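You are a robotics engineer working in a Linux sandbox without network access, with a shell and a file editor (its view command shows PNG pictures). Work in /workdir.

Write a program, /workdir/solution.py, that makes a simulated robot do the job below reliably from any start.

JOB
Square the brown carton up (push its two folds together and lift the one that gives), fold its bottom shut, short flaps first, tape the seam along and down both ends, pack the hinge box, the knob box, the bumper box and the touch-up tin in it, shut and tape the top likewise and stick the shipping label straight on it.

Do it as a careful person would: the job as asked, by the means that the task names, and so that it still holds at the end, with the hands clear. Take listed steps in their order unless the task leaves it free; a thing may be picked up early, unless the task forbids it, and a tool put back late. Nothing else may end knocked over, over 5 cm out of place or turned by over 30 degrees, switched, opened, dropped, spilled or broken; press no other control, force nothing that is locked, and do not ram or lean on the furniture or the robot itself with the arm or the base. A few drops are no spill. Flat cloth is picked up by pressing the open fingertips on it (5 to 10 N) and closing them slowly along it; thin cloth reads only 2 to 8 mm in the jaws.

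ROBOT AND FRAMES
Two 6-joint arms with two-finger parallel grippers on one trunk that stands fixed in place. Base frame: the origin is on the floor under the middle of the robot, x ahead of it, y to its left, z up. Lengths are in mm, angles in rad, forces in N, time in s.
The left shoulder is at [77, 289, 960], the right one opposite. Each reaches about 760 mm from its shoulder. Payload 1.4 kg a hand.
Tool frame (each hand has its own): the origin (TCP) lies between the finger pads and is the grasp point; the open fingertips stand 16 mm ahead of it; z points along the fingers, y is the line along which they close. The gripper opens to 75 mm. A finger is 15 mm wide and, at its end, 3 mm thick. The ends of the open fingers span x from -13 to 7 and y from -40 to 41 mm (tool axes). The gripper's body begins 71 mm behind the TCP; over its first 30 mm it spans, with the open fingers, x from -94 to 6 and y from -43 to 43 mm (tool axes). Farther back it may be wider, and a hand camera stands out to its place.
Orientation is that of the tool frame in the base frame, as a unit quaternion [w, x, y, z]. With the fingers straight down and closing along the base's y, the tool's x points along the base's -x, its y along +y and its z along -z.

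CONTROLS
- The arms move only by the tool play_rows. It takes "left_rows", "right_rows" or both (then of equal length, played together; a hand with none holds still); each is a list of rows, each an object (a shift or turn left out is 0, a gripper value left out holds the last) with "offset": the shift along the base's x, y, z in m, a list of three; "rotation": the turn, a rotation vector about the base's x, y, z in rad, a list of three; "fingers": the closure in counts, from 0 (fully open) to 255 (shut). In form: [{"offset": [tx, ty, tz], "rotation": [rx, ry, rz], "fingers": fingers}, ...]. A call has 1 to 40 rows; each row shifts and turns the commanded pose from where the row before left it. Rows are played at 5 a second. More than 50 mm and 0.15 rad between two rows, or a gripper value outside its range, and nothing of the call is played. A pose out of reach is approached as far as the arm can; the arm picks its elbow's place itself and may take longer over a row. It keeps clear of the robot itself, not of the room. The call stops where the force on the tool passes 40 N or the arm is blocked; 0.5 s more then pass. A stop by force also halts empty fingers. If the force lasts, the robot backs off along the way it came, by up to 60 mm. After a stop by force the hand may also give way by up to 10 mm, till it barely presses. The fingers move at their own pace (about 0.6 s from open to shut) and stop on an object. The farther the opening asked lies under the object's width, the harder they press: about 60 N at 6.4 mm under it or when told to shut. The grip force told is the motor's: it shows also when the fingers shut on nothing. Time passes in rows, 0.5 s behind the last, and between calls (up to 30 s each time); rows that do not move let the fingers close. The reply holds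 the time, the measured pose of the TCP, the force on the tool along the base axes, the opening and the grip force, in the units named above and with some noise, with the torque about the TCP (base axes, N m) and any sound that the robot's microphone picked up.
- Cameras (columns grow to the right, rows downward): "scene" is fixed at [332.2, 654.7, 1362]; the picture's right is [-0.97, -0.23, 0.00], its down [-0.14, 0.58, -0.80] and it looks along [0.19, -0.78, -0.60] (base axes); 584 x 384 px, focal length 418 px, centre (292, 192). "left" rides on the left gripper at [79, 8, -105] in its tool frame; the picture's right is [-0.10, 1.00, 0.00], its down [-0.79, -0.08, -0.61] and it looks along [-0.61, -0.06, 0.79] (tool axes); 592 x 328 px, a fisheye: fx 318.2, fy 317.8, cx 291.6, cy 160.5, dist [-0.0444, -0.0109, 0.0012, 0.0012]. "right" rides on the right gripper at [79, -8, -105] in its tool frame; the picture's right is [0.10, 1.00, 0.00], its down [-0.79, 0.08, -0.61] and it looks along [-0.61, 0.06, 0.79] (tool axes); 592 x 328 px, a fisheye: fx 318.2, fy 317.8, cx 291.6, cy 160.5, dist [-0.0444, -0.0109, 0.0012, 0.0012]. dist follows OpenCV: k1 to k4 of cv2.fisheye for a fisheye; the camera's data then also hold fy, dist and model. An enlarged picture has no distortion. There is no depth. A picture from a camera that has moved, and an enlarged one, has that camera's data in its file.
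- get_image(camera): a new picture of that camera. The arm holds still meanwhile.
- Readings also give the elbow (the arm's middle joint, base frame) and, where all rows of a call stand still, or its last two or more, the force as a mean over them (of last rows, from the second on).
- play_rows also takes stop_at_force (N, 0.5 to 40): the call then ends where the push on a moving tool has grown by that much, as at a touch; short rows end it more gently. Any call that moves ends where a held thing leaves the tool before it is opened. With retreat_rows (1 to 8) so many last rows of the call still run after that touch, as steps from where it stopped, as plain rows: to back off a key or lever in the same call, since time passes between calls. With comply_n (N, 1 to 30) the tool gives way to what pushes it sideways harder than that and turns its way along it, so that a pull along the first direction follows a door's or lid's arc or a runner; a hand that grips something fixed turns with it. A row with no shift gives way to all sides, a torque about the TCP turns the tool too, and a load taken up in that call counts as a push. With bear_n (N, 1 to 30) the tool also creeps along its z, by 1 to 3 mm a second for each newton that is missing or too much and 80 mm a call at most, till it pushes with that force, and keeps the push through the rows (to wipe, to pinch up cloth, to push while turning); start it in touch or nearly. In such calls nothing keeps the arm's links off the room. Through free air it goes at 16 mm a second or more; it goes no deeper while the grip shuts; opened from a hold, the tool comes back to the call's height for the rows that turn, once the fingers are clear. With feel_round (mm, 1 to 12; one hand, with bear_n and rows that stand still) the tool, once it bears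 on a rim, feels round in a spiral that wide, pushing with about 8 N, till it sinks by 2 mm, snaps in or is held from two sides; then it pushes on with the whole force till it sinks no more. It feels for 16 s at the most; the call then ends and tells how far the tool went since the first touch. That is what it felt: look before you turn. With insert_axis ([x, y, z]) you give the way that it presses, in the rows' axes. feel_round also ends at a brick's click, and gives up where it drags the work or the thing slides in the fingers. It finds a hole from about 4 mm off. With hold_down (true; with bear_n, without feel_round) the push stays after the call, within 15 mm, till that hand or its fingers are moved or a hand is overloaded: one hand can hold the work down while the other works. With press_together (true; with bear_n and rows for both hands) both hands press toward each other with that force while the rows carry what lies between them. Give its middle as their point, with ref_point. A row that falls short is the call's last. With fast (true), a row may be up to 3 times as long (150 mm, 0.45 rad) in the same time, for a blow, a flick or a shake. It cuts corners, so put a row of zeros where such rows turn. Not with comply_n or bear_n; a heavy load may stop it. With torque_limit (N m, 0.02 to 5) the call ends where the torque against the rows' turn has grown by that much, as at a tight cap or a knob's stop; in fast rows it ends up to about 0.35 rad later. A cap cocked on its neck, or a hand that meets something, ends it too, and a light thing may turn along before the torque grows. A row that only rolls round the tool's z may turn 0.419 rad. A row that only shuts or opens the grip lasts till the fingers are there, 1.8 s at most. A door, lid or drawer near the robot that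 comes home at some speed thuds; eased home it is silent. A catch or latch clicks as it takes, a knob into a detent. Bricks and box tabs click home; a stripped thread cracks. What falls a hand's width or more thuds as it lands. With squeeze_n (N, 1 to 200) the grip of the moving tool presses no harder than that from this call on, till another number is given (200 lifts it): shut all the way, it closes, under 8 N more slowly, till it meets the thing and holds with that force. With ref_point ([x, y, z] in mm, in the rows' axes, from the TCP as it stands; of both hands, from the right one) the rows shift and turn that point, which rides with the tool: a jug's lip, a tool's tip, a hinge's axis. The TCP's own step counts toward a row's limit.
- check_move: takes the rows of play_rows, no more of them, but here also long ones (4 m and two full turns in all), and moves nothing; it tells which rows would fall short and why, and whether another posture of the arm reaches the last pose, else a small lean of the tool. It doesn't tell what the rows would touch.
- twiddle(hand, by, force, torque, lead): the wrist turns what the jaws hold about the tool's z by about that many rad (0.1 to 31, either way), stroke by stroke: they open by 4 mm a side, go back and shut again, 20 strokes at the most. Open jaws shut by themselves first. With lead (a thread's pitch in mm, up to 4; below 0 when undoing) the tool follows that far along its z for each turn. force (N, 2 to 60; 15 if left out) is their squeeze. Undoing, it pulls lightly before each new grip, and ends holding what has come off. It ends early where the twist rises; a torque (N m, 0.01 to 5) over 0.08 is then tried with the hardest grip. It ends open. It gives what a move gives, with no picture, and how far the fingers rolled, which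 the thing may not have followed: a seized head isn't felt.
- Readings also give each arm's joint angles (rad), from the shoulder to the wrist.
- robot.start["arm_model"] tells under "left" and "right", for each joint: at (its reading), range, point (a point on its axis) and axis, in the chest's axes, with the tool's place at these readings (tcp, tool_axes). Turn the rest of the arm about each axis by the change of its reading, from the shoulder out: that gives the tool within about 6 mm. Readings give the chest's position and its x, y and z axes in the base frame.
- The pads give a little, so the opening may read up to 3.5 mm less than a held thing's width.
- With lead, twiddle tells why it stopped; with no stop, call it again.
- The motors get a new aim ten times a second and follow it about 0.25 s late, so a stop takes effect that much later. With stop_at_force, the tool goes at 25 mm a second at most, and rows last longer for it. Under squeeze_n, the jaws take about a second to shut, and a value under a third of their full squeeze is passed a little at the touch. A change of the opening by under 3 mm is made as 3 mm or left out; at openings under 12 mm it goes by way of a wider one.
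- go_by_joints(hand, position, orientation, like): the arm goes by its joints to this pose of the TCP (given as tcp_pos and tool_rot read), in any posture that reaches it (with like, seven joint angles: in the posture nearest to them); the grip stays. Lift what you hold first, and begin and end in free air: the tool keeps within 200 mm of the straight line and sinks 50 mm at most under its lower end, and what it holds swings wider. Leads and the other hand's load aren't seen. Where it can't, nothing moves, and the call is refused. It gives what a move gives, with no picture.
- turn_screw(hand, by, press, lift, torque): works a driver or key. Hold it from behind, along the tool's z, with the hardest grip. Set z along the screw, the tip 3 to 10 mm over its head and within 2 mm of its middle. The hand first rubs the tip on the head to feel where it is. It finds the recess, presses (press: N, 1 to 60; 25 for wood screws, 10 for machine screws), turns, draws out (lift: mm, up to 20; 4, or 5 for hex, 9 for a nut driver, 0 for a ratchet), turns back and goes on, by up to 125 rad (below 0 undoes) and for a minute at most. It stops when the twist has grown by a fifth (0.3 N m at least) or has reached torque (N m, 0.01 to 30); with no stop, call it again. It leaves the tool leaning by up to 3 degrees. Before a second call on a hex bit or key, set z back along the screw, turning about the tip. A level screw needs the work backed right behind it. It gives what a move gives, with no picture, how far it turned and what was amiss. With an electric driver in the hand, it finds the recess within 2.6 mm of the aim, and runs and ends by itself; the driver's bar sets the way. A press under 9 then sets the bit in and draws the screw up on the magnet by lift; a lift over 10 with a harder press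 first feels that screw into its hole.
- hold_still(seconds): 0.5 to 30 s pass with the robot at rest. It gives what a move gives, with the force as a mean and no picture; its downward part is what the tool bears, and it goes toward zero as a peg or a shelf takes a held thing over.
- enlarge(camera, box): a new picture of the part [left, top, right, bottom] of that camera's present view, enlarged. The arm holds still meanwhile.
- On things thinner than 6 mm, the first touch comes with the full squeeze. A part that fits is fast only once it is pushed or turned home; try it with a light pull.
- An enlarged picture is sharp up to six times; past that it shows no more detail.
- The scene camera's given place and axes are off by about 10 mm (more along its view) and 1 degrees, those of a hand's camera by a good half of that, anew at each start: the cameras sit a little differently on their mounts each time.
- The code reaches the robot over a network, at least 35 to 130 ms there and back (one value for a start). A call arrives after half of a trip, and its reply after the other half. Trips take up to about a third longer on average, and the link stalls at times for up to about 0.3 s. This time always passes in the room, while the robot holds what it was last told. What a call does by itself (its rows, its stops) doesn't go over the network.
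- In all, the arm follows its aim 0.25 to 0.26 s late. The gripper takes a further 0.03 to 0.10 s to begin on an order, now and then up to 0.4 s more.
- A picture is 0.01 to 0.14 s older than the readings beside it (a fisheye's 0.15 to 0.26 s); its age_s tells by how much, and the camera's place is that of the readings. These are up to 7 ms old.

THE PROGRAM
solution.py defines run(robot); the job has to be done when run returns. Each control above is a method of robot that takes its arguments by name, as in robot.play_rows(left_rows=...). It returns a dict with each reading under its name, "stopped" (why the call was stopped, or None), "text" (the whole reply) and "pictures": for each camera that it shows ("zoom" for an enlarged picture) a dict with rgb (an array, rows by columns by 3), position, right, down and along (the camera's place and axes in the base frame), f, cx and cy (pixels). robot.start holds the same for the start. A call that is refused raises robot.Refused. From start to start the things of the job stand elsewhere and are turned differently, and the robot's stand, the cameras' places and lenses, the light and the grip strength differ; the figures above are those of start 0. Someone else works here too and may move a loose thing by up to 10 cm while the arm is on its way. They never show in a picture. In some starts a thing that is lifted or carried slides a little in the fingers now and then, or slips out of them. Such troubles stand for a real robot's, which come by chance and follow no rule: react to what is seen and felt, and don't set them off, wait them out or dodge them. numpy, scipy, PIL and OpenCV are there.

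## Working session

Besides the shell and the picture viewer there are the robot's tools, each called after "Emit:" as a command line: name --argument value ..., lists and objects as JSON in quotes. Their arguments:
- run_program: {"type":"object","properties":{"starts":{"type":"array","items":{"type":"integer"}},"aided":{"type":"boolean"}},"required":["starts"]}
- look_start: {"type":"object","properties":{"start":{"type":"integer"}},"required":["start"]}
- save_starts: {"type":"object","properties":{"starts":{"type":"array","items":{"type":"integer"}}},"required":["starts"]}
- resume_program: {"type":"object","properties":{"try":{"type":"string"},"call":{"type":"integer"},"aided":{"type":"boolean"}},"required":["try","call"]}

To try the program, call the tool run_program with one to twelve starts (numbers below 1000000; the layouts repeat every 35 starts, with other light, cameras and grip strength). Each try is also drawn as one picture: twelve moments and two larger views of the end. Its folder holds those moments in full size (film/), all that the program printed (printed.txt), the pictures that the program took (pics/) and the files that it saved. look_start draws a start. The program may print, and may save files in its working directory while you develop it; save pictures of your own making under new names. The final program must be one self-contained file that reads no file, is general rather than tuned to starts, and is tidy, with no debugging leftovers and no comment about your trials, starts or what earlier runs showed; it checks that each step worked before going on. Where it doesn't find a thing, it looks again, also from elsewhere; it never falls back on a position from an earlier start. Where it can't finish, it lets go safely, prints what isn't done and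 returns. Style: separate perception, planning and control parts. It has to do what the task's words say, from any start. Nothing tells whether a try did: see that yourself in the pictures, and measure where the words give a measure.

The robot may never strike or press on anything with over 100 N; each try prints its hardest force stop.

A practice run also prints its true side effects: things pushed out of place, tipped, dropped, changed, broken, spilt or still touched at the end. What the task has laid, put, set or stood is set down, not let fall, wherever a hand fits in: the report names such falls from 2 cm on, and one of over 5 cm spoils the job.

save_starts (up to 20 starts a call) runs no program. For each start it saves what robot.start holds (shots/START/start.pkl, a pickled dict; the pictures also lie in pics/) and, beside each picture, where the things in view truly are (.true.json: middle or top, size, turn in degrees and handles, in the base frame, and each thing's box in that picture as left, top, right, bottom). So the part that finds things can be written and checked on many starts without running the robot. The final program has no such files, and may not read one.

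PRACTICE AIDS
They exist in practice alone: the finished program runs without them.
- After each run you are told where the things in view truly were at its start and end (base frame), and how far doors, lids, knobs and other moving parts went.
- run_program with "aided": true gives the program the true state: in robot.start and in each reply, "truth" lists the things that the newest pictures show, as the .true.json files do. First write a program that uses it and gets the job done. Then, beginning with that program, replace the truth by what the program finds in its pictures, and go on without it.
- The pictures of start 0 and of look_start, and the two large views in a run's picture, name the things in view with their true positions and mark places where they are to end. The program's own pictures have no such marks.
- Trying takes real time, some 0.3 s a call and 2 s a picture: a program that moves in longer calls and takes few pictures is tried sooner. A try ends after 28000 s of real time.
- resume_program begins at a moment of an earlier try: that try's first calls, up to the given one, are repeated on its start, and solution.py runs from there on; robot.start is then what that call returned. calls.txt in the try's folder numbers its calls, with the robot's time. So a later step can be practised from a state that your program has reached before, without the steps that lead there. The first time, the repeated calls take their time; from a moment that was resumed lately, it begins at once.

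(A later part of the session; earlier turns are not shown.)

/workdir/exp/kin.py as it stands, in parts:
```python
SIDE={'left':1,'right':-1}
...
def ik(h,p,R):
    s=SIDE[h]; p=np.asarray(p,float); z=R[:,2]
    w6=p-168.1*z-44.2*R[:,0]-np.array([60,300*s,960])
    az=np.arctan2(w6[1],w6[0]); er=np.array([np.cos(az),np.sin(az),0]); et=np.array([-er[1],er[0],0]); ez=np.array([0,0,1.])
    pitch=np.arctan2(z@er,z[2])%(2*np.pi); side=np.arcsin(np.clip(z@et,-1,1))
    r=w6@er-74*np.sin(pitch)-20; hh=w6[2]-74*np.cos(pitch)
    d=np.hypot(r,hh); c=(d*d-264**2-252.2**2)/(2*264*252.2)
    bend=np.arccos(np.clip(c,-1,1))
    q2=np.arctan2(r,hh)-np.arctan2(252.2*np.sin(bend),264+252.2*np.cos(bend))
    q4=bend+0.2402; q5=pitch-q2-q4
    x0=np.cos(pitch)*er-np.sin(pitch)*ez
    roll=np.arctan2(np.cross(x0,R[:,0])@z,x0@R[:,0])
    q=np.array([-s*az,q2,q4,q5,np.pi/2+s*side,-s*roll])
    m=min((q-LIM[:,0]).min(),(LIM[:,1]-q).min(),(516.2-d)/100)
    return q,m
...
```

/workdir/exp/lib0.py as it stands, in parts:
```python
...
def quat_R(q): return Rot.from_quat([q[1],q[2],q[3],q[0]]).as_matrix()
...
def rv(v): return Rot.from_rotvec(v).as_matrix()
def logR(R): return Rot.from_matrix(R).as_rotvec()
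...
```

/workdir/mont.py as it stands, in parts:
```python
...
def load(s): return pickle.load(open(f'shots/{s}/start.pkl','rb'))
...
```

Emit:
run_program --starts '[9,34]' --aided true

```text
start 9: the program ran to its end; ended at 220 s after 150 calls; force stops 0; side effects: none; picture: runs/011_start9/film.png
truly, at the start (base frame, mm): brown carton middle [413.0, 203.0, 742.0], turned -86.0 degrees; hinge box middle [447.0, -140.0, 762.0], turned 25.0 degrees; brown carton inside top [368.0, 200.0, 828.0], turned -86.0 degrees; knob box middle [557.0, -145.0, 765.0], turned 28.0 degrees; bumper box middle [562.0, -360.0, 754.0], turned -42.0 degrees; touch-up tin middle [389.0, -241.0, 758.0], turned 142.0 degrees; shipping label middle [693.0, -214.0, 815.0], turned -76.0 degrees; brown carton back bottom flap middle [330.0, 27.0, 752.0], turned to 0.0 degrees (shut 90.0, open 0.0); orange profile block middle [370.0, -508.0, 761.0], turned -90.0 degrees; brown carton front bottom flap middle [319.0, 197.0, 742.0], turned to 0.0 degrees (shut 90.0, open 0.0); brown carton left bottom flap middle [321.0, 232.0, 749.0], turned to 0.0 degrees (shut 90.0, open 0.0); green profile block middle [420.0, -450.0, 761.0], turned -90.0 degrees; brown carton right bottom flap middle [336.0, -7.0, 745.0], turned to -0.0 degrees (shut 90.0, open 0.0); brown carton back wall middle [424.0, 34.0, 752.0], turned to 178.0 degrees (shut 90.0, open 0.0); brown carton left wall middle [410.0, 238.0, 749.0], turned to 2.0 degrees (shut 90.0, open 0.0); brown carton right wall middle [426.0, -2.0, 745.0], turned to 2.0 degrees (shut 90.0, open 0.0)
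truly, at the end (base frame, mm): brown carton middle [413.0, 203.0, 742.0], turned -86.0 degrees; hinge box middle [447.0, -140.0, 762.0], turned 25.0 degrees; brown carton inside top [368.0, 200.0, 828.0], turned -86.0 degrees; knob box middle [557.0, -145.0, 765.0], turned 28.0 degrees; bumper box middle [562.0, -360.0, 754.0], turned -42.0 degrees; touch-up tin middle [389.0, -241.0, 758.0], turned 142.0 degrees; shipping label middle [693.0, -214.0, 815.0], turned -76.0 degrees; brown carton right top flap middle [516.0, 5.0, 745.0], turned to -0.0 degrees (shut 90.0, open 0.0); brown carton right wall middle [426.0, -2.0, 745.0], turned to 2.0 degrees (shut 90.0, open 0.0); brown carton back top flap middle [518.0, 40.0, 752.0], turned to 0.0 degrees (shut 90.0, open 0.0); brown carton back wall middle [424.0, 34.0, 752.0], turned to 178.0 degrees (shut 90.0, open 0.0); brown carton left bottom flap middle [321.0, 232.0, 749.0], turned to 0.0 degrees (shut 90.0, open 0.0); brown carton left wall middle [410.0, 238.0, 749.0], turned to 2.0 degrees (shut 90.0, open 0.0); brown carton front bottom flap middle [319.0, 197.0, 742.0], turned to 0.0 degrees (shut 90.0, open 0.0); label feeder middle [718.0, -208.0, 777.0], turned -76.0 degrees; brown carton left top flap middle [500.0, 244.0, 749.0], turned to 0.0 degrees (shut 90.0, open 0.0)
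truly, parts that move: brown carton back bottom flap turns from 90 (shut) to 0 (open) degrees: 0 at the start, 0 to 0 on the way, 0 at the end; brown carton front bottom flap turns from 90 (shut) to 0 (open) degrees: 0 at the start, 0 to 0 on the way, 0 at the end; brown carton left bottom flap turns from 90 (shut) to 0 (open) degrees: 0 at the start, 0 to 0 on the way, 0 at the end; brown carton right bottom flap turns from 90 (shut) to 0 (open) degrees: -0 at the start, -0 to -0 on the way, -0 at the end; brown carton back wall turns from 90 (shut) to 0 (open) degrees: 178 at the start, 178 to 178 on the way, 178 at the end; brown carton left wall turns from 90 (shut) to 0 (open) degrees: 2 at the start, 2 to 2 on the way, 2 at the end; brown carton right wall turns from 90 (shut) to 0 (open) degrees: 2 at the start, 2 to 2 on the way, 2 at the end; brown carton left top flap turns from 90 (shut) to 0 (open) degrees: 0 at the start, 0 to 0 on the way, 0 at the end
1.6 -0.8 -0. ] F [-2.9, -2.1, -4.9] w 74.9 stop None real 2.5
left t 196.1 cmd [ 477.6  267.1 1020.5] err [ 9.5  4.8 -7.4] [1.4 1.1 1.6] F [5.3, 0.5, 0.7] w 74.9 stop None real 2.3
right t 196.1 cmd [ 311.  -166.4  898.7] err [ 1.4 -5.2  7.6] [-0.9  0.7 -1.5] F [-0.3, -1.7, 1.9] w 74.9 stop None real 2.3
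left t 198.7 cmd [ 496.   292.5 1020. ] err [-1.1 -0.1  4.9] [ 1.2 -0.2  0.6] F [-8.1, -4.8, -5.0] w 74.9 stop None real 3.6
right t 198.7 cmd [ 319.9 -161.   876.5] err [ 0.5 -4.5 -2.1] [-0.9  2.2  0.1] F [5.4, 0.2, -0.6] w 74.9 stop None real 3.6
left t 204.4 cmd [466.2 415.2 887.6] err [-4.2 -1.2  9.3] [ 1.   0.5 -1. ] F [-3.2, -3.6, 0.8] w 74.9 stop None real 4.6
right t 204.4 cmd [459.9 -59.5 948.2] err [8.3 3.5 8.3] [ 2.4 -0.8 -1.5] F [-8.7, -4.8, -4.1] w 74.9 stop None real 4.6
left t 205.8 cmd [472.5 403.  879.9] err [-5.1  2.7 -8.8] [-0.2  2.9 -0.3] F [5.7, 4.7, -1.1] w 74.9 stop None real 1.8
right t 205.8 cmd [463.5 -70.7 939.5] err [-2.7  1.3 -9.8] [-0.5  3.5  1.1] F [10.0, 5.0, 2.5] w 74.9 stop None real 1.8
left t 210.9 cmd [ 501.6  307.4 1025.9] err [  1.8  -4.2 -15.4] [-1.7  2.1  1. ] F [0.3, -0.3, -2.8] w 74.9 stop None real 3.9
right t 210.9 cmd [ 339.  -172.6 1002.3] err [ 0.7  1.9 -0.4] [-1.   0.1  1.8] F [2.9, 1.2, 1.9] w 74.9 stop None real 3.9
left t 213.8 cmd [ 516.3  293.8 1007.3] err [-1.5 -0.4  8.2] [ 1.5 -1.3 -0.1] F [-8.3, -0.7, -4.3] w 74.9 stop None real 3.2
right t 213.8 cmd [ 370.6 -197.   996.9] err [1.7 2.7 1.5] [-0.3 -1.5 -0.7] F [-5.5, 3.1, -2.8] w 74.9 stop None real 3.2
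left t 217.9 cmd [ 359.5  251.5 1005. ] err [-3.3 -1.2  1.9] [ 0.1  1.9 -0.8] F [3.1, -0.3, 3.4] w 74.9 stop None real 3.0
right t 217.9 cmd [ 505.7 -118.2  916.6] err [-10.   -0.3   2.9] [1.6 2.4 0.1] F [-5.8, -0.9, -0.6] w 74.9 stop None real 3.0
left t 219.3 cmd [ 365.6  250.8 1001. ] err [-3.1  1.9  1.9] [1.2 1.6 1.4] F [3.9, -3.1, 3.2] w 74.9 stop None real 2.1
right t 219.3 cmd [ 501.7 -120.6  928.6] err [ 3.4 -1.6  2.3] [ 1.5 -0.2 -0.7] F [-4.9, -1.6, -1.7] w 74.9 stop None real 2.1
dict_keys(['stopped', 'text', 'time_s', 'left_tcp_pos', 'left_tool_rot', 'left_ft_force', 'left_moment', 'left_width', 'left_grasp_force', 'left_joint angles', 'left_elbow', 'right_tcp_pos', 'right_tool_rot', 'right_ft_force', 'right_moment', 'right_width', 'right_grasp_force', 'right_joint angles', 'right_elbow', "left joints allow a turn about the tool's z of", "right joints allow a turn about the tool's z of", 'chest position', 'chest axes', 'truth', 'pictures'])

start 34: the program ran to its end; ended at 221 s after 150 calls; force stops 0; side effects: none; picture: runs/011_start34/film.png
truly, at the start (base frame, mm): brown carton middle [425.0, 155.0, 742.0], turned -90.0 degrees; hinge box middle [325.0, -193.0, 762.0], turned 79.0 degrees; brown carton inside top [380.0, 155.0, 828.0], turned -90.0 degrees; knob box middle [382.0, -297.0, 765.0], turned -169.0 degrees; bumper box middle [625.0, -124.0, 754.0], turned 127.0 degrees; touch-up tin middle [510.0, -313.0, 758.0], turned 150.0 degrees; shipping label middle [615.0, -260.0, 815.0], turned -90.0 degrees; brown carton front bottom flap middle [331.0, 155.0, 742.0], turned to 0.0 degrees (shut 90.0, open 0.0); brown carton left bottom flap middle [335.0, 190.0, 749.0], turned to 0.0 degrees (shut 90.0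, open 0.0); brown carton back bottom flap middle [331.0, -15.0, 752.0], turned to 0.0 degrees (shut 90.0, open 0.0); brown carton left wall middle [425.0, 190.0, 749.0], turned to 2.0 degrees (shut 90.0, open 0.0); brown carton right bottom flap middle [335.0, -50.0, 745.0], turned to -0.0 degrees (shut 90.0, open 0.0); brown carton back wall middle [425.0, -15.0, 752.0], turned to 178.0 degrees (shut 90.0, open 0.0); brown carton right wall middle [425.0, -50.0, 745.0], turned to 2.0 degrees (shut 90.0, open 0.0); brown carton left top flap middle [515.0, 190.0, 749.0], turned to 0.0 degrees (shut 90.0, open 0.0); brown carton front top flap middle [519.0, 155.0, 742.0], turned to 0.0 degrees (shut 90.0, open 0.0)
truly, at the end (base frame, mm): brown carton middle [425.0, 155.0, 742.0], turned -90.0 degrees; hinge box middle [325.0, -193.0, 762.0], turned 79.0 degrees; brown carton inside top [380.0, 155.0, 828.0], turned -90.0 degrees; knob box middle [382.0, -297.0, 765.0], turned -169.0 degrees; bumper box middle [625.0, -124.0, 754.0], turned 127.0 degrees; touch-up tin middle [510.0, -313.0, 758.0], turned 150.0 degrees; shipping label middle [615.0, -260.0, 815.0], turned -90.0 degrees; brown carton right top flap middle [515.0, -50.0, 745.0], turned to -0.0 degrees (shut 90.0, open 0.0); brown carton back top flap middle [519.0, -15.0, 752.0], turned to 0.0 degrees (shut 90.0, open 0.0); brown carton right wall middle [425.0, -50.0, 745.0], turned to 2.0 degrees (shut 90.0, open 0.0); brown carton back wall middle [425.0, -15.0, 752.0], turned to 178.0 degrees (shut 90.0, open 0.0); label feeder middle [641.0, -260.0, 777.0], turned -90.0 degrees; brown carton left bottom flap middle [335.0, 190.0, 749.0], turned to 0.0 degrees (shut 90.0, open 0.0); brown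 carton back bottom flap middle [331.0, -15.0, 752.0], turned to 0.0 degrees (shut 90.0, open 0.0); brown carton left wall middle [425.0, 190.0, 749.0], turned to 2.0 degrees (shut 90.0, open 0.0); brown carton front bottom flap middle [331.0, 155.0, 742.0], turned to 0.0 degrees (shut 90.0, open 0.0)
truly, parts that move: brown carton front bottom flap turns from 90 (shut) to 0 (open) degrees: 0 at the start, 0 to 0 on the way, 0 at the end; brown carton left bottom flap turns from 90 (shut) to 0 (open) degrees: 0 at the start, 0 to 0 on the way, 0 at the end; brown carton back bottom flap turns from 90 (shut) to 0 (open) degrees: 0 at the start, 0 to 0 on the way, 0 at the end; brown carton left wall turns from 90 (shut) to 0 (open) degrees: 2 at the start, 2 to 2 on the way, 2 at the end; brown carton right bottom flap turns from 90 (shut) to 0 (open) degrees: -0 at the start, -0 to -0 on the way, -0 at the end; brown carton back wall turns from 90 (shut) to 0 (open) degrees: 178 at the start, 178 to 178 on the way, 178 at the end; brown carton right wall turns from 90 (shut) to 0 (open) degrees: 2 at the start, 2 to 2 on the way, 2 at the end; brown carton left top flap turns from 90 (shut) to 0 (open) degrees: 0 at the start, 0 to 0 on the way, 0 at the end
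 -0.4  0.3] F [-3.7, -0.1, -5.1] w 75.0 stop None real 2.3
left t 196.8 cmd [ 477.6  267.1 1020.5] err [  8.5   3.5 -10.9] [1.3 1.5 1.2] F [3.8, -0.6, -0.7] w 75.0 stop None real 3.3
right t 196.8 cmd [ 311.  -166.4  898.7] err [ 1.8 -4.4  8.9] [-0.8  0.5 -1.7] F [0.6, -0.7, 3.5] w 75.0 stop None real 3.3
left t 199.3 cmd [ 496.   292.5 1020. ] err [-0.3 -1.1  3.6] [ 1.  -0.2  0.5] F [-7.2, -4.1, -3.8] w 75.0 stop None real 3.5
right t 199.3 cmd [ 319.9 -161.   876.5] err [ 2.  -3.8 -0.4] [-0.7  1.6  0. ] F [6.0, -0.2, 0.5] w 75.0 stop None real 3.5
left t 205.1 cmd [466.2 415.2 887.6] err [ 0.1 -1.6 12.4] [ 1.4 -0.5 -1.3] F [-0.2, 0.2, 2.3] w 75.0 stop None real 5.1
right t 205.1 cmd [459.9 -59.5 948.2] err [3.2 1.  9.3] [ 1.7 -0.3 -0.9] F [-11.1, -5.8, -4.7] w 75.0 stop None real 5.1
left t 206.7 cmd [472.5 403.  879.9] err [-3.5  0.6 -9.9] [-0.4  2.6 -0.6] F [5.4, 5.1, -0.9] w 75.0 stop None real 1.7
right t 206.7 cmd [463.5 -70.7 939.5] err [-0.6  2.9 -8.2] [-0.1  2.6  1.4] F [8.5, 4.6, 2.4] w 75.0 stop None real 1.7
left t 211.8 cmd [ 501.6  307.4 1025.9] err [  2.6  -4.6 -13.9] [-1.2  2.1  0.9] F [1.7, 0.8, -2.9] w 75.0 stop None real 4.7
right t 211.8 cmd [ 339.  -172.6 1002.3] err [ 2.   0.4 -0.1] [-0.5  0.3  0.8] F [3.8, 0.4, 2.1] w 75.0 stop None real 4.7
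left t 214.7 cmd [ 516.3  293.8 1007.3] err [ 0.2 -2.8  7.8] [ 1.6 -0.7 -0.2] F [-8.9, -1.7, -4.4] w 75.0 stop None real 3.2
right t 214.7 cmd [ 370.6 -197.   996.9] err [-0.2  1.4 -0.7] [-0.1 -0.6 -0.8] F [-6.1, 2.9, -2.6] w 75.0 stop None real 3.2
left t 218.9 cmd [ 359.5  251.5 1005. ] err [-1.7 -1.8  1.3] [ 0.   2.2 -0.8] F [3.3, 1.1, 3.2] w 75.0 stop None real 3.3
right t 218.9 cmd [ 505.7 -118.2  916.6] err [-10.5  -0.9   1.6] [1.7 2.5 0.2] F [-6.9, -1.8, 0.2] w 75.0 stop None real 3.3
left t 220.3 cmd [ 365.6  250.8 1001. ] err [-2.4  0.7  1.4] [1.2 1.8 1.2] F [2.6, -3.3, 3.4] w 75.0 stop None real 2.1
right t 220.3 cmd [ 501.7 -120.6  928.6] err [ 0.5 -1.6 -1.1] [ 1.2  0.5 -0.7] F [-5.2, -1.8, -2.4] w 75.0 stop None real 2.1
dict_keys(['stopped', 'text', 'time_s', 'left_tcp_pos', 'left_tool_rot', 'left_ft_force', 'left_moment', 'left_width', 'left_grasp_force', 'left_joint angles', 'left_elbow', 'right_tcp_pos', 'right_tool_rot', 'right_ft_force', 'right_moment', 'right_width', 'right_grasp_force', 'right_joint angles', 'right_elbow', "left joints allow a turn about the tool's z of", "right joints allow a turn about the tool's z of", 'chest position', 'chest axes', 'truth', 'pictures'])
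```

```bash
cd /workdir; ls -la --time-style=full-iso runs/011*/ runs/012*/ | cut -c20-
```

```text
 agent     4096 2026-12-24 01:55:40.779097782 +0000 .
 agent     4096 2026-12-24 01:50:37.251111413 +0000 ..
 agent     3152 1970-01-01 00:00:00.000000000 +0000 calls.txt
 agent     4096 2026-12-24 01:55:40.759097783 +0000 film
 agent  1546521 1970-01-01 00:00:00.000000000 +0000 film.png
 agent 37462313 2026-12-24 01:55:25.035098489 +0000 log.pkl
 agent     4096 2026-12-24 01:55:24.943766301 +0000 pics
 agent    15087 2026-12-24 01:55:25.035098489 +0000 printed.txt
 agent     5420 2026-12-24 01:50:31.257227019 +0000 solution.py



 agent     4096 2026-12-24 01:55:41.563097747 +0000 .
 agent     4096 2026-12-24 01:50:37.251111413 +0000 ..
 agent     3152 1970-01-01 00:00:00.000000000 +0000 calls.txt
 agent     4096 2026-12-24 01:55:41.543097748 +0000 film
 agent  1511064 1970-01-01 00:00:00.000000000 +0000 film.png
 agent 37461914 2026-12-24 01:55:26.795098410 +0000 log.pkl
 agent     4096 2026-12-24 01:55:26.751939891 +0000 pics
 agent    15074 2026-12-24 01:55:26.799098410 +0000 printed.txt
 agent     5420 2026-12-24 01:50:37.256013647 +0000 solution.pyls: cannot access 'runs/012*/': No such file or directory
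```

```bash
cd /workdir; df -h . | tail -1; cat > exp/t.py <<'E'
from scipy.optimize import least_squares
np.set_printoptions(linewidth=200,suppress=True,precision=4)
logs=[pickle.load(open(f'runs/011_start{s}/log.pkl','rb')) for s in (9,34)]
def fk(h,q,g):
    s=SIDE[h]; az=-s*q[0]; er=np.array([np.cos(az),np.sin(az),0]); et=np.array([-er[1],er[0],0]); ez=np.array([0,0,1.])
    d=lambda a: np.sin(a)*er+np.cos(a)*ez
    pitch=q[1]+q[2]+q[3]+g[7]; side=s*(q[4]-np.pi/2); roll=-s*q[5]
    z=np.cos(side)*d(pitch)+np.sin(side)*et; x0=d(pitch+np.pi/2); x=np.cos(roll)*x0+np.sin(roll)*np.cross(z,x0)
    p=np.array([60,300*s,960])+g[0]*er+g[1]*d(q[1])+g[2]*d(q[1]+q[2]-g[3])+g[4]*d(pitch)+g[5]*z+g[6]*x+g[8]*np.cross(z,x)+g[9]*et+g[10]*x0+g[11]*ez
    return p,np.column_stack([x,np.cross(z,x),z])
D=[(h,np.delete(e['r'][h+'_joint angles'],2),np.array(e['r'][h+'_tcp_pos']),quat_R(e['r'][h+'_tool_rot'])) for l in logs for e in l for h in SIDE]
def res(g):
    o=[]
    for h,q,p,R in D:
        a,A=fk(h,q,g); o+=[a-p,200*logR(A@R.T)]
    return np.concatenate(o)
g0=np.array([20,264,252.2,.2402,74,168.1,44.2,0,0,0,0,0])
r=least_squares(res,g0); print(r.x,res(g0).std(),r.fun.std())
E
cat exp/lib0.py exp/kin.py exp/t.py > /tmp/t.py; python3 /tmp/t.py
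```

```text
/dev/vda        252G  1.7G   80G   2% /
[ 20.0945 264.0723 252.2999   0.2404  74.036  166.2496  43.9972   0.0001   0.0218  -0.0209   0.1841  -0.0696] 0.7515043098799783 0.24222923498541135
```

```bash
cd /workdir; sed -i 's/168.1\*z-44.2/166.3*z-44.1/' exp/kin.py; cat > exp/t.py <<'E'
np.set_printoptions(linewidth=200,suppress=True,precision=1)
import cv2
logs=[pickle.load(open(f'runs/011_start{s}/log.pkl','rb')) for s in (9,34)]
img=np.full((4*200,6*260,3),255,np.uint8)
for li,l in enumerate(logs):
  for hi,h in enumerate(SIDE):
    Qc=np.array([ik(h,*e['cmd'][h])[0] for e in l]); Q=np.array([np.delete(e['r'][h+'_joint angles'],2) for e in l])
    E=(Qc-Q)[1:]; dQ=np.diff(Q,axis=0); dC=np.diff(Qc,axis=0)
    st=np.array([e['step'] for e in l[1:]])
    drift=np.array([np.delete(np.array(e['r2'][h+'_joint angles'])-e['r'][h+'_joint angles'],2) for e in l if 'r2' in e])
    print(h,'drift',1000*np.abs(drift).mean(0))
    for j in range(6):
        P=dC[:,j]>0.08;N=dC[:,j]<-0.08
        print('  j',j,'pos %.1f+-%.1f neg %.1f+-%.1f'%(1000*E[P,j].mean(),1000*E[P,j].std(),1000*E[N,j].mean(),1000*E[N,j].std()))
        ox,oy=j*260+130,(li*2+hi)*200+100
        cv2.line(img,(ox-120,oy),(ox+120,oy),(0,0,0));cv2.line(img,(ox,oy-90),(ox,oy+90),(0,0,0))
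        for a,b,s in zip(dQ[:,j],E[:,j],st):
            cv2.circle(img,(int(ox+120*np.tanh(a*5)),int(oy-b*1800)),2,{30:(0,0,255),5:(255,0,0),15:(0,160,255),10:(0,160,0)}[s],-1)
cv2.imwrite('v/a.png',img)
E
cat exp/lib0.py exp/kin.py exp/t.py > /tmp/t.py; python3 /tmp/t.py
```

```text
left drift [0.6 0.9 1.1 3.7 2.9 3.8]
  j 0 pos 8.7+-4.7 neg -5.1+-5.3
  j 1 pos 24.0+-5.4 neg -21.1+-11.7
  j 2 pos 20.9+-10.1 neg -18.4+-11.7
  j 3 pos 18.4+-11.1 neg -33.3+-22.3
  j 4 pos 22.1+-5.0 neg -26.4+-6.3
  j 5 pos 20.7+-8.2 neg -21.3+-14.4
right drift [0.7 0.7 1.7 4.5 2.4 2.4]
  j 0 pos 9.8+-3.0 neg -9.1+-3.1
  j 1 pos 19.5+-10.0 neg -28.6+-11.6
  j 2 pos 21.9+-18.9 neg -10.9+-19.7
  j 3 pos 19.8+-15.3 neg -36.0+-16.3
  j 4 pos 28.5+-6.8 neg -19.2+-7.6
  j 5 pos 16.5+-12.2 neg -24.9+-8.5
left drift [1.  0.9 1.2 4.6 3.3 3.5]
  j 0 pos 7.4+-5.1 neg -8.9+-4.1
  j 1 pos 18.9+-6.9 neg -24.8+-12.3
  j 2 pos 23.9+-9.6 neg -13.0+-14.5
  j 3 pos 16.3+-12.3 neg -28.6+-29.2
  j 4 pos 22.8+-5.3 neg -26.2+-6.7
  j 5 pos 21.4+-7.6 neg -21.4+-12.9
right drift [0.7 0.5 0.8 3.7 2.1 1.5]
  j 0 pos 9.2+-4.3 neg -5.0+-3.4
  j 1 pos 21.1+-8.6 neg -25.1+-9.9
  j 2 pos 22.0+-15.9 neg -18.1+-16.7
  j 3 pos 15.0+-12.7 neg -30.7+-13.7
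  j 4 pos 26.3+-6.4 neg -18.5+-7.3
  j 5 pos 18.7+-7.4 neg -21.4+-9.3
```

View /workdir/v/a.png

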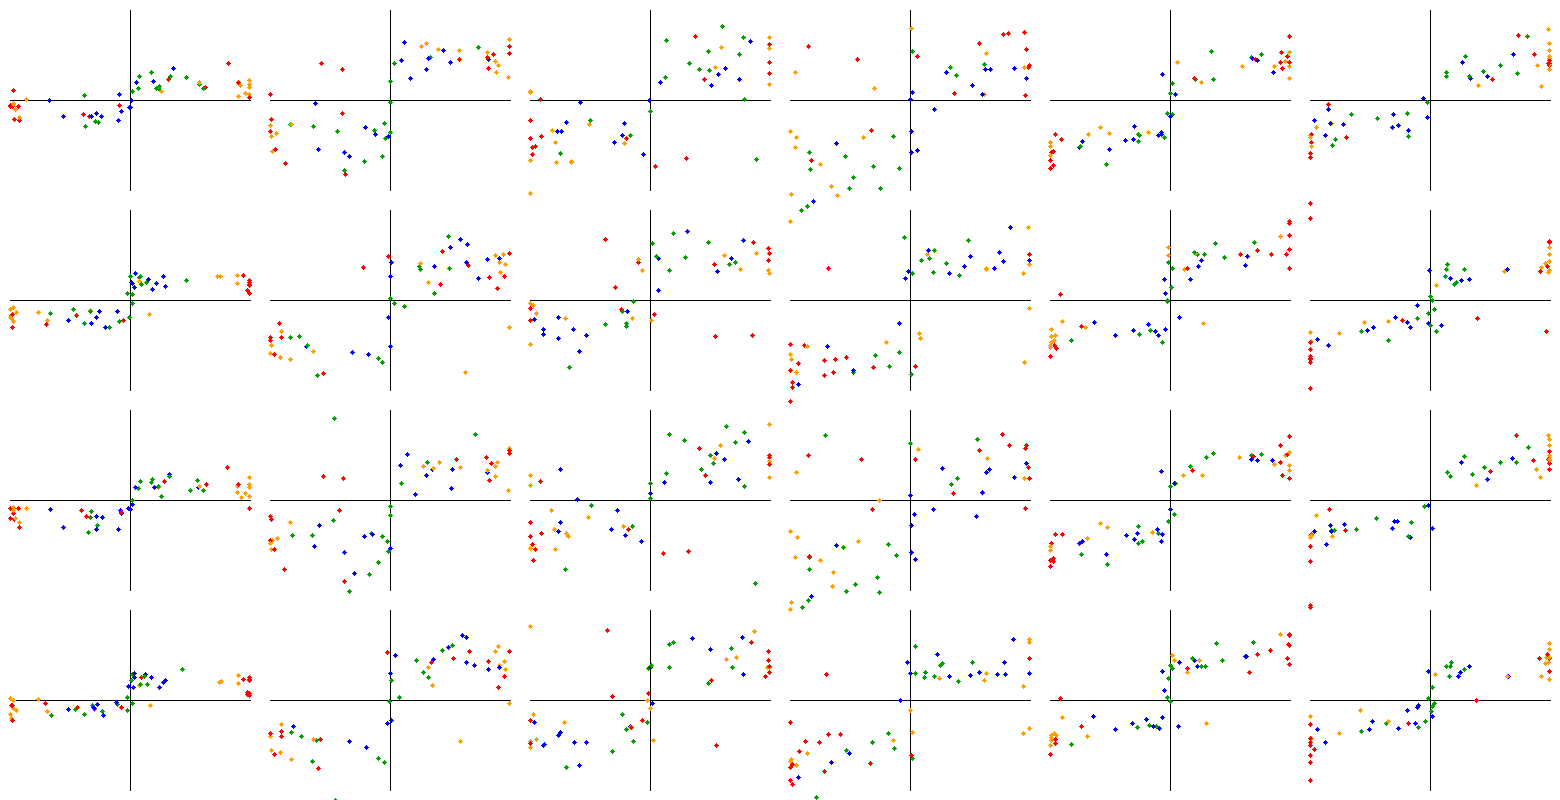

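```bash
cd /workdir; cat >> exp/kin.py <<'E'
def fk(h,q,full=False):
    s=SIDE[h]; az=-s*q[0]; er=np.array([np.cos(az),np.sin(az),0]); et=np.array([-er[1],er[0],0]); ez=np.array([0,0,1.])
    d=lambda a: np.sin(a)*er+np.cos(a)*ez
    pitch=q[1]+q[2]+q[3]; side=s*(q[4]-np.pi/2); roll=-s*q[5]
    z=np.cos(side)*d(pitch)+np.sin(side)*et; x0=d(pitch+np.pi/2); x=np.cos(roll)*x0+np.sin(roll)*np.cross(z,x0)
    p0=np.array([60,300*s,960.]); p1=p0+20*er; p2=p1+264*d(q[1]); p3=p2+252.2*d(q[1]+q[2]-0.2402); p4=p3+74*d(pitch); p=p4+166.3*z+44.1*x
    R=np.column_stack([x,np.cross(z,x),z])
    if full: return p,R,np.array([p0,p1,p2,p3,p4,p4]),np.array([-s*ez,et,et,et,-s*x0,-s*z])
    return p,R
def jac(h,q):
    p,R,P,A=fk(h,q,True); return np.vstack([np.cross(A,p-P).T/1000,A.T])
def grav(h,q):
    p,R,P,A=fk(h,q,True)
    ms=[(1,1.47,(P[1]+P[2])/2),(2,0.98,(P[2]+P[3])/2),(3,0.47,P[3]+0.8*(P[4]-P[3])-A[4]*-SIDE[h]*55),(4,0.4,P[4]+R[:,2]*4),(5,0.7,P[4]+R[:,2]*80+R[:,0]*10)]
    return np.array([sum(np.cross(c-P[j],[0,0,-9.81*m])@A[j] for k,m,c in ms if k>=j) for j in range(6)])/1000
E
cat > exp/t.py <<'E'
np.set_printoptions(linewidth=200,suppress=True,precision=2)
logs=[pickle.load(open(f'runs/011_start{s}/log.pkl','rb')) for s in (9,34)]
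q=np.array([.3,.4,1.5,1,1.2,.4]); 
for h in SIDE:
    J=np.array([np.r_[(fk(h,q+1e-6*e)[0]-fk(h,q)[0])/1000,logR(fk(h,q+1e-6*e)[1]@fk(h,q)[1].T)]/1e-6 for e in np.eye(6)]).T; print(np.abs(J-jac(h,q)).max())
for li,l in enumerate(logs):
  for hi,h in enumerate(SIDE):
    Qc=np.array([ik(h,*e['cmd'][h])[0] for e in l]); Q=np.array([np.delete(e['r'][h+'_joint angles'],2) for e in l])
    E=(Qc-Q)[1:]
    tau=np.array([jac(h,q).T@np.r_[e['r'][h+'_ft_force'],e['r'][h+'_moment']] for q,e in zip(Q,l)])[1:]
    G=np.array([grav(h,q) for q in Q])[1:]
    w=np.array([8,24,24,24,22,18])/1000
    S=[];V=[]
    for i in range(1,len(l)):
        (p0,R0),(p1,R1)=l[i-1]['cmd'][h],l[i]['cmd'][h]; q=Q[i-1].copy()
        st=l[i]['step'];n=max(max(np.linalg.norm(l[i]['cmd'][k][0]-l[i-1]['cmd'][k][0])/st,np.linalg.norm(logR(l[i]['cmd'][k][1]@l[i-1]['cmd'][k][1].T))/st*250) for k in SIDE)
        qs=[ik(h,p0+(p1-p0)*t,rv(logR(R1@R0.T)*t)@R0)[0] for t in np.linspace(0,1,21)]
        for qc in qs: q=np.clip(q,qc-w,qc+w)
        S.append((qc-q)/w); V.append((qs[-1]-qs[-2])*20/n*5)
    S=np.array(S);V=np.array(V)
    print(h)
    for j in range(6):
        k=np.linalg.lstsq(np.c_[E[:,j],G[:,j],np.ones(len(E))],tau[:,j],rcond=None)
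        X=np.c_[S[:,j],S[:,j]*np.abs(G[:,j]),G[:,j],V[:,j]]; c=np.linalg.lstsq(X,E[:,j]*1000,rcond=1e-6)[0]
        print('  j',j,'tau',k[0],'res %.2f'%(np.c_[E[:,j],G[:,j],np.ones(len(E))]@k[0]-tau[:,j]).std(),' lag',c,'res %.1f'%(X@c-E[:,j]*1000).std(),'G',G[:,j].min().round(1),G[:,j].max().round(1))
E
cat exp/lib0.py exp/kin.py exp/t.py > /tmp/t.py; python3 /tmp/t.py
```

```text
1.757767932857729e-07
1.757767932857729e-07
left
  j 0 tau [-35.6    0.     0.12] res 0.69  lag [ 7.82  0.    0.   -5.73] res 4.7 G 0.0 0.0
  j 1 tau [20.76  0.06 -0.28] res 0.55  lag [ 9.2   2.11 -0.21 -9.38] res 6.1 G 1.3 11.8
  j 2 tau [-75.02   0.77  -4.17] res 1.06  lag [-3.26  4.09  0.11  8.  ] res 11.0 G 4.8 6.3
  j 3 tau [25.37  0.16  0.2 ] res 1.15  lag [ 22.02  -3.01 -13.78  58.32] res 11.2 G -0.0 1.2
  j 4 tau [ 2.32  0.27 -0.01] res 0.19  lag [15.03  6.32 -3.73 46.71] res 3.4 G -0.1 0.4
  j 5 tau [-2.88 -1.37  0.01] res 0.19  lag [  8.54 136.15 -24.99  47.02] res 5.5 G -0.0 0.0
right
  j 0 tau [-35.57   0.     0.06] res 0.65  lag [ 9.79  0.    0.   -3.4 ] res 3.5 G 0.0 0.0
  j 1 tau [17.26  0.    0.12] res 0.67  lag [ 11.12   2.3   -0.94 -20.26] res 7.8 G 2.4 12.1
  j 2 tau [-64.28  -0.18   1.71] res 1.25  lag [ 11.12   2.07   1.17 -29.22] res 13.2 G 4.1 6.3
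  j 3 tau [19.15  0.11  0.25] res 1.25  lag [25.79 -0.31 -8.02 26.35] res 10.0 G -0.3 1.2
  j 4 tau [ 0.8  -0.08 -0.01] res 0.24  lag [16.97  5.17  8.22 47.9 ] res 4.4 G -0.2 0.4
  j 5 tau [-3.14 -0.23  0.05] res 0.15  lag [12.73 -6.74 26.19 39.13] res 3.7 G -0.1 0.0
left
  j 0 tau [-43.46   0.     0.  ] res 0.68  lag [ 8.32  0.    0.   -1.27] res 4.3 G 0.0 0.0
  j 1 tau [17.34  0.07 -0.22] res 0.59  lag [ 8.    1.96 -0.82  5.13] res 6.4 G 1.4 11.8
  j 2 tau [-71.59   0.98  -4.96] res 1.07  lag [5.74 2.14 0.88 9.81] res 11.6 G 4.8 6.3
  j 3 tau [27.01  0.51  0.04] res 1.06  lag [ 20.5   -1.44 -15.34  50.76] res 10.6 G -0.0 1.2
  j 4 tau [ 3.18  0.35 -0.01] res 0.20  lag [16.2   8.87 -1.1  39.87] res 4.0 G -0.1 0.4
  j 5 tau [-3.59 -0.82  0.01] res 0.17  lag [ 10.8  117.47  -5.66  39.98] res 4.8 G -0.0 0.0
right
  j 0 tau [-30.71   0.     0.14] res 0.63  lag [ 7.73  0.    0.   -5.61] res 3.4 G 0.0 0.0
  j 1 tau [19.54  0.03 -0.02] res 0.72  lag [ 12.64   1.94  -0.43 -22.85] res 7.1 G 2.4 12.1
  j 2 tau [-71.49  -0.     0.55] res 1.22  lag [ 14.03   1.95   0.36 -27.01] res 12.2 G 4.1 6.3
  j 3 tau [25.37 -0.02  0.43] res 1.32  lag [17.27  4.13 -6.29 23.08] res 9.6 G -0.3 1.2
  j 4 tau [ 0.81  0.05 -0.02] res 0.20  lag [17.16  0.43  8.01 39.73] res 4.6 G -0.2 0.4
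  j 5 tau [-3.59  0.25  0.07] res 0.16  lag [ 13.96 -44.26   1.98  29.11] res 5.0 G -0.1 0.0
```

```bash
cd /workdir; python3 - <<'E'
s=open('exp/t.py').read()
s=s[:s.index("    print(h)\n")]+'''
    for j in range(6):
        X=np.c_[S[:,j],S[:,j]*np.abs(G[:,j]),G[:,j],V[:,j]]; c=np.array([[8.3,0,0,0],[10,2,0,0],[10,2,0,0],[20,0,0,35],[17,0,0,40],[13,0,0,40]][j])
        r=E[:,j]*1000-X@c
        ox,oy=j*260+130,(hi)*260+130
        cv2.line(img,(ox-120,oy),(ox+120,oy),(0,0,0));
        qq=Q[1:,j]; lo,hi_=qq.min(),qq.max(); 
        if li==0: print(h,j,lo,hi_)
        for a,b,s in zip(qq,r,S[:,j]):
            cv2.circle(img,(int(ox-120+240*(a-lo)/(hi_-lo)),int(oy-b*3.5)),2 if li else 3,(0,0,255) if s>0 else (255,0,0),-1 if li else 1)
cv2.imwrite('v/a.png',img)
'''
open('exp/t2.py','w').write('import cv2\nimg=np.full((520,6*260,3),255,np.uint8)\n'+s)
E
cat exp/lib0.py exp/kin.py exp/t2.py > /tmp/t.py; python3 /tmp/t.py
```

```text
1.757767932857729e-07
1.757767932857729e-07
left 0 -0.709 0.311
left 1 -0.614 0.82
left 2 0.709 2.501
left 3 0.218 1.401
left 4 0.572 1.801
left 5 -1.894 0.103
right 0 -0.394 0.979
right 1 -0.471 0.869
right 2 0.71 2.512
right 3 0.232 1.436
right 4 0.74 1.939
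right 5 -1.621 0.92
```

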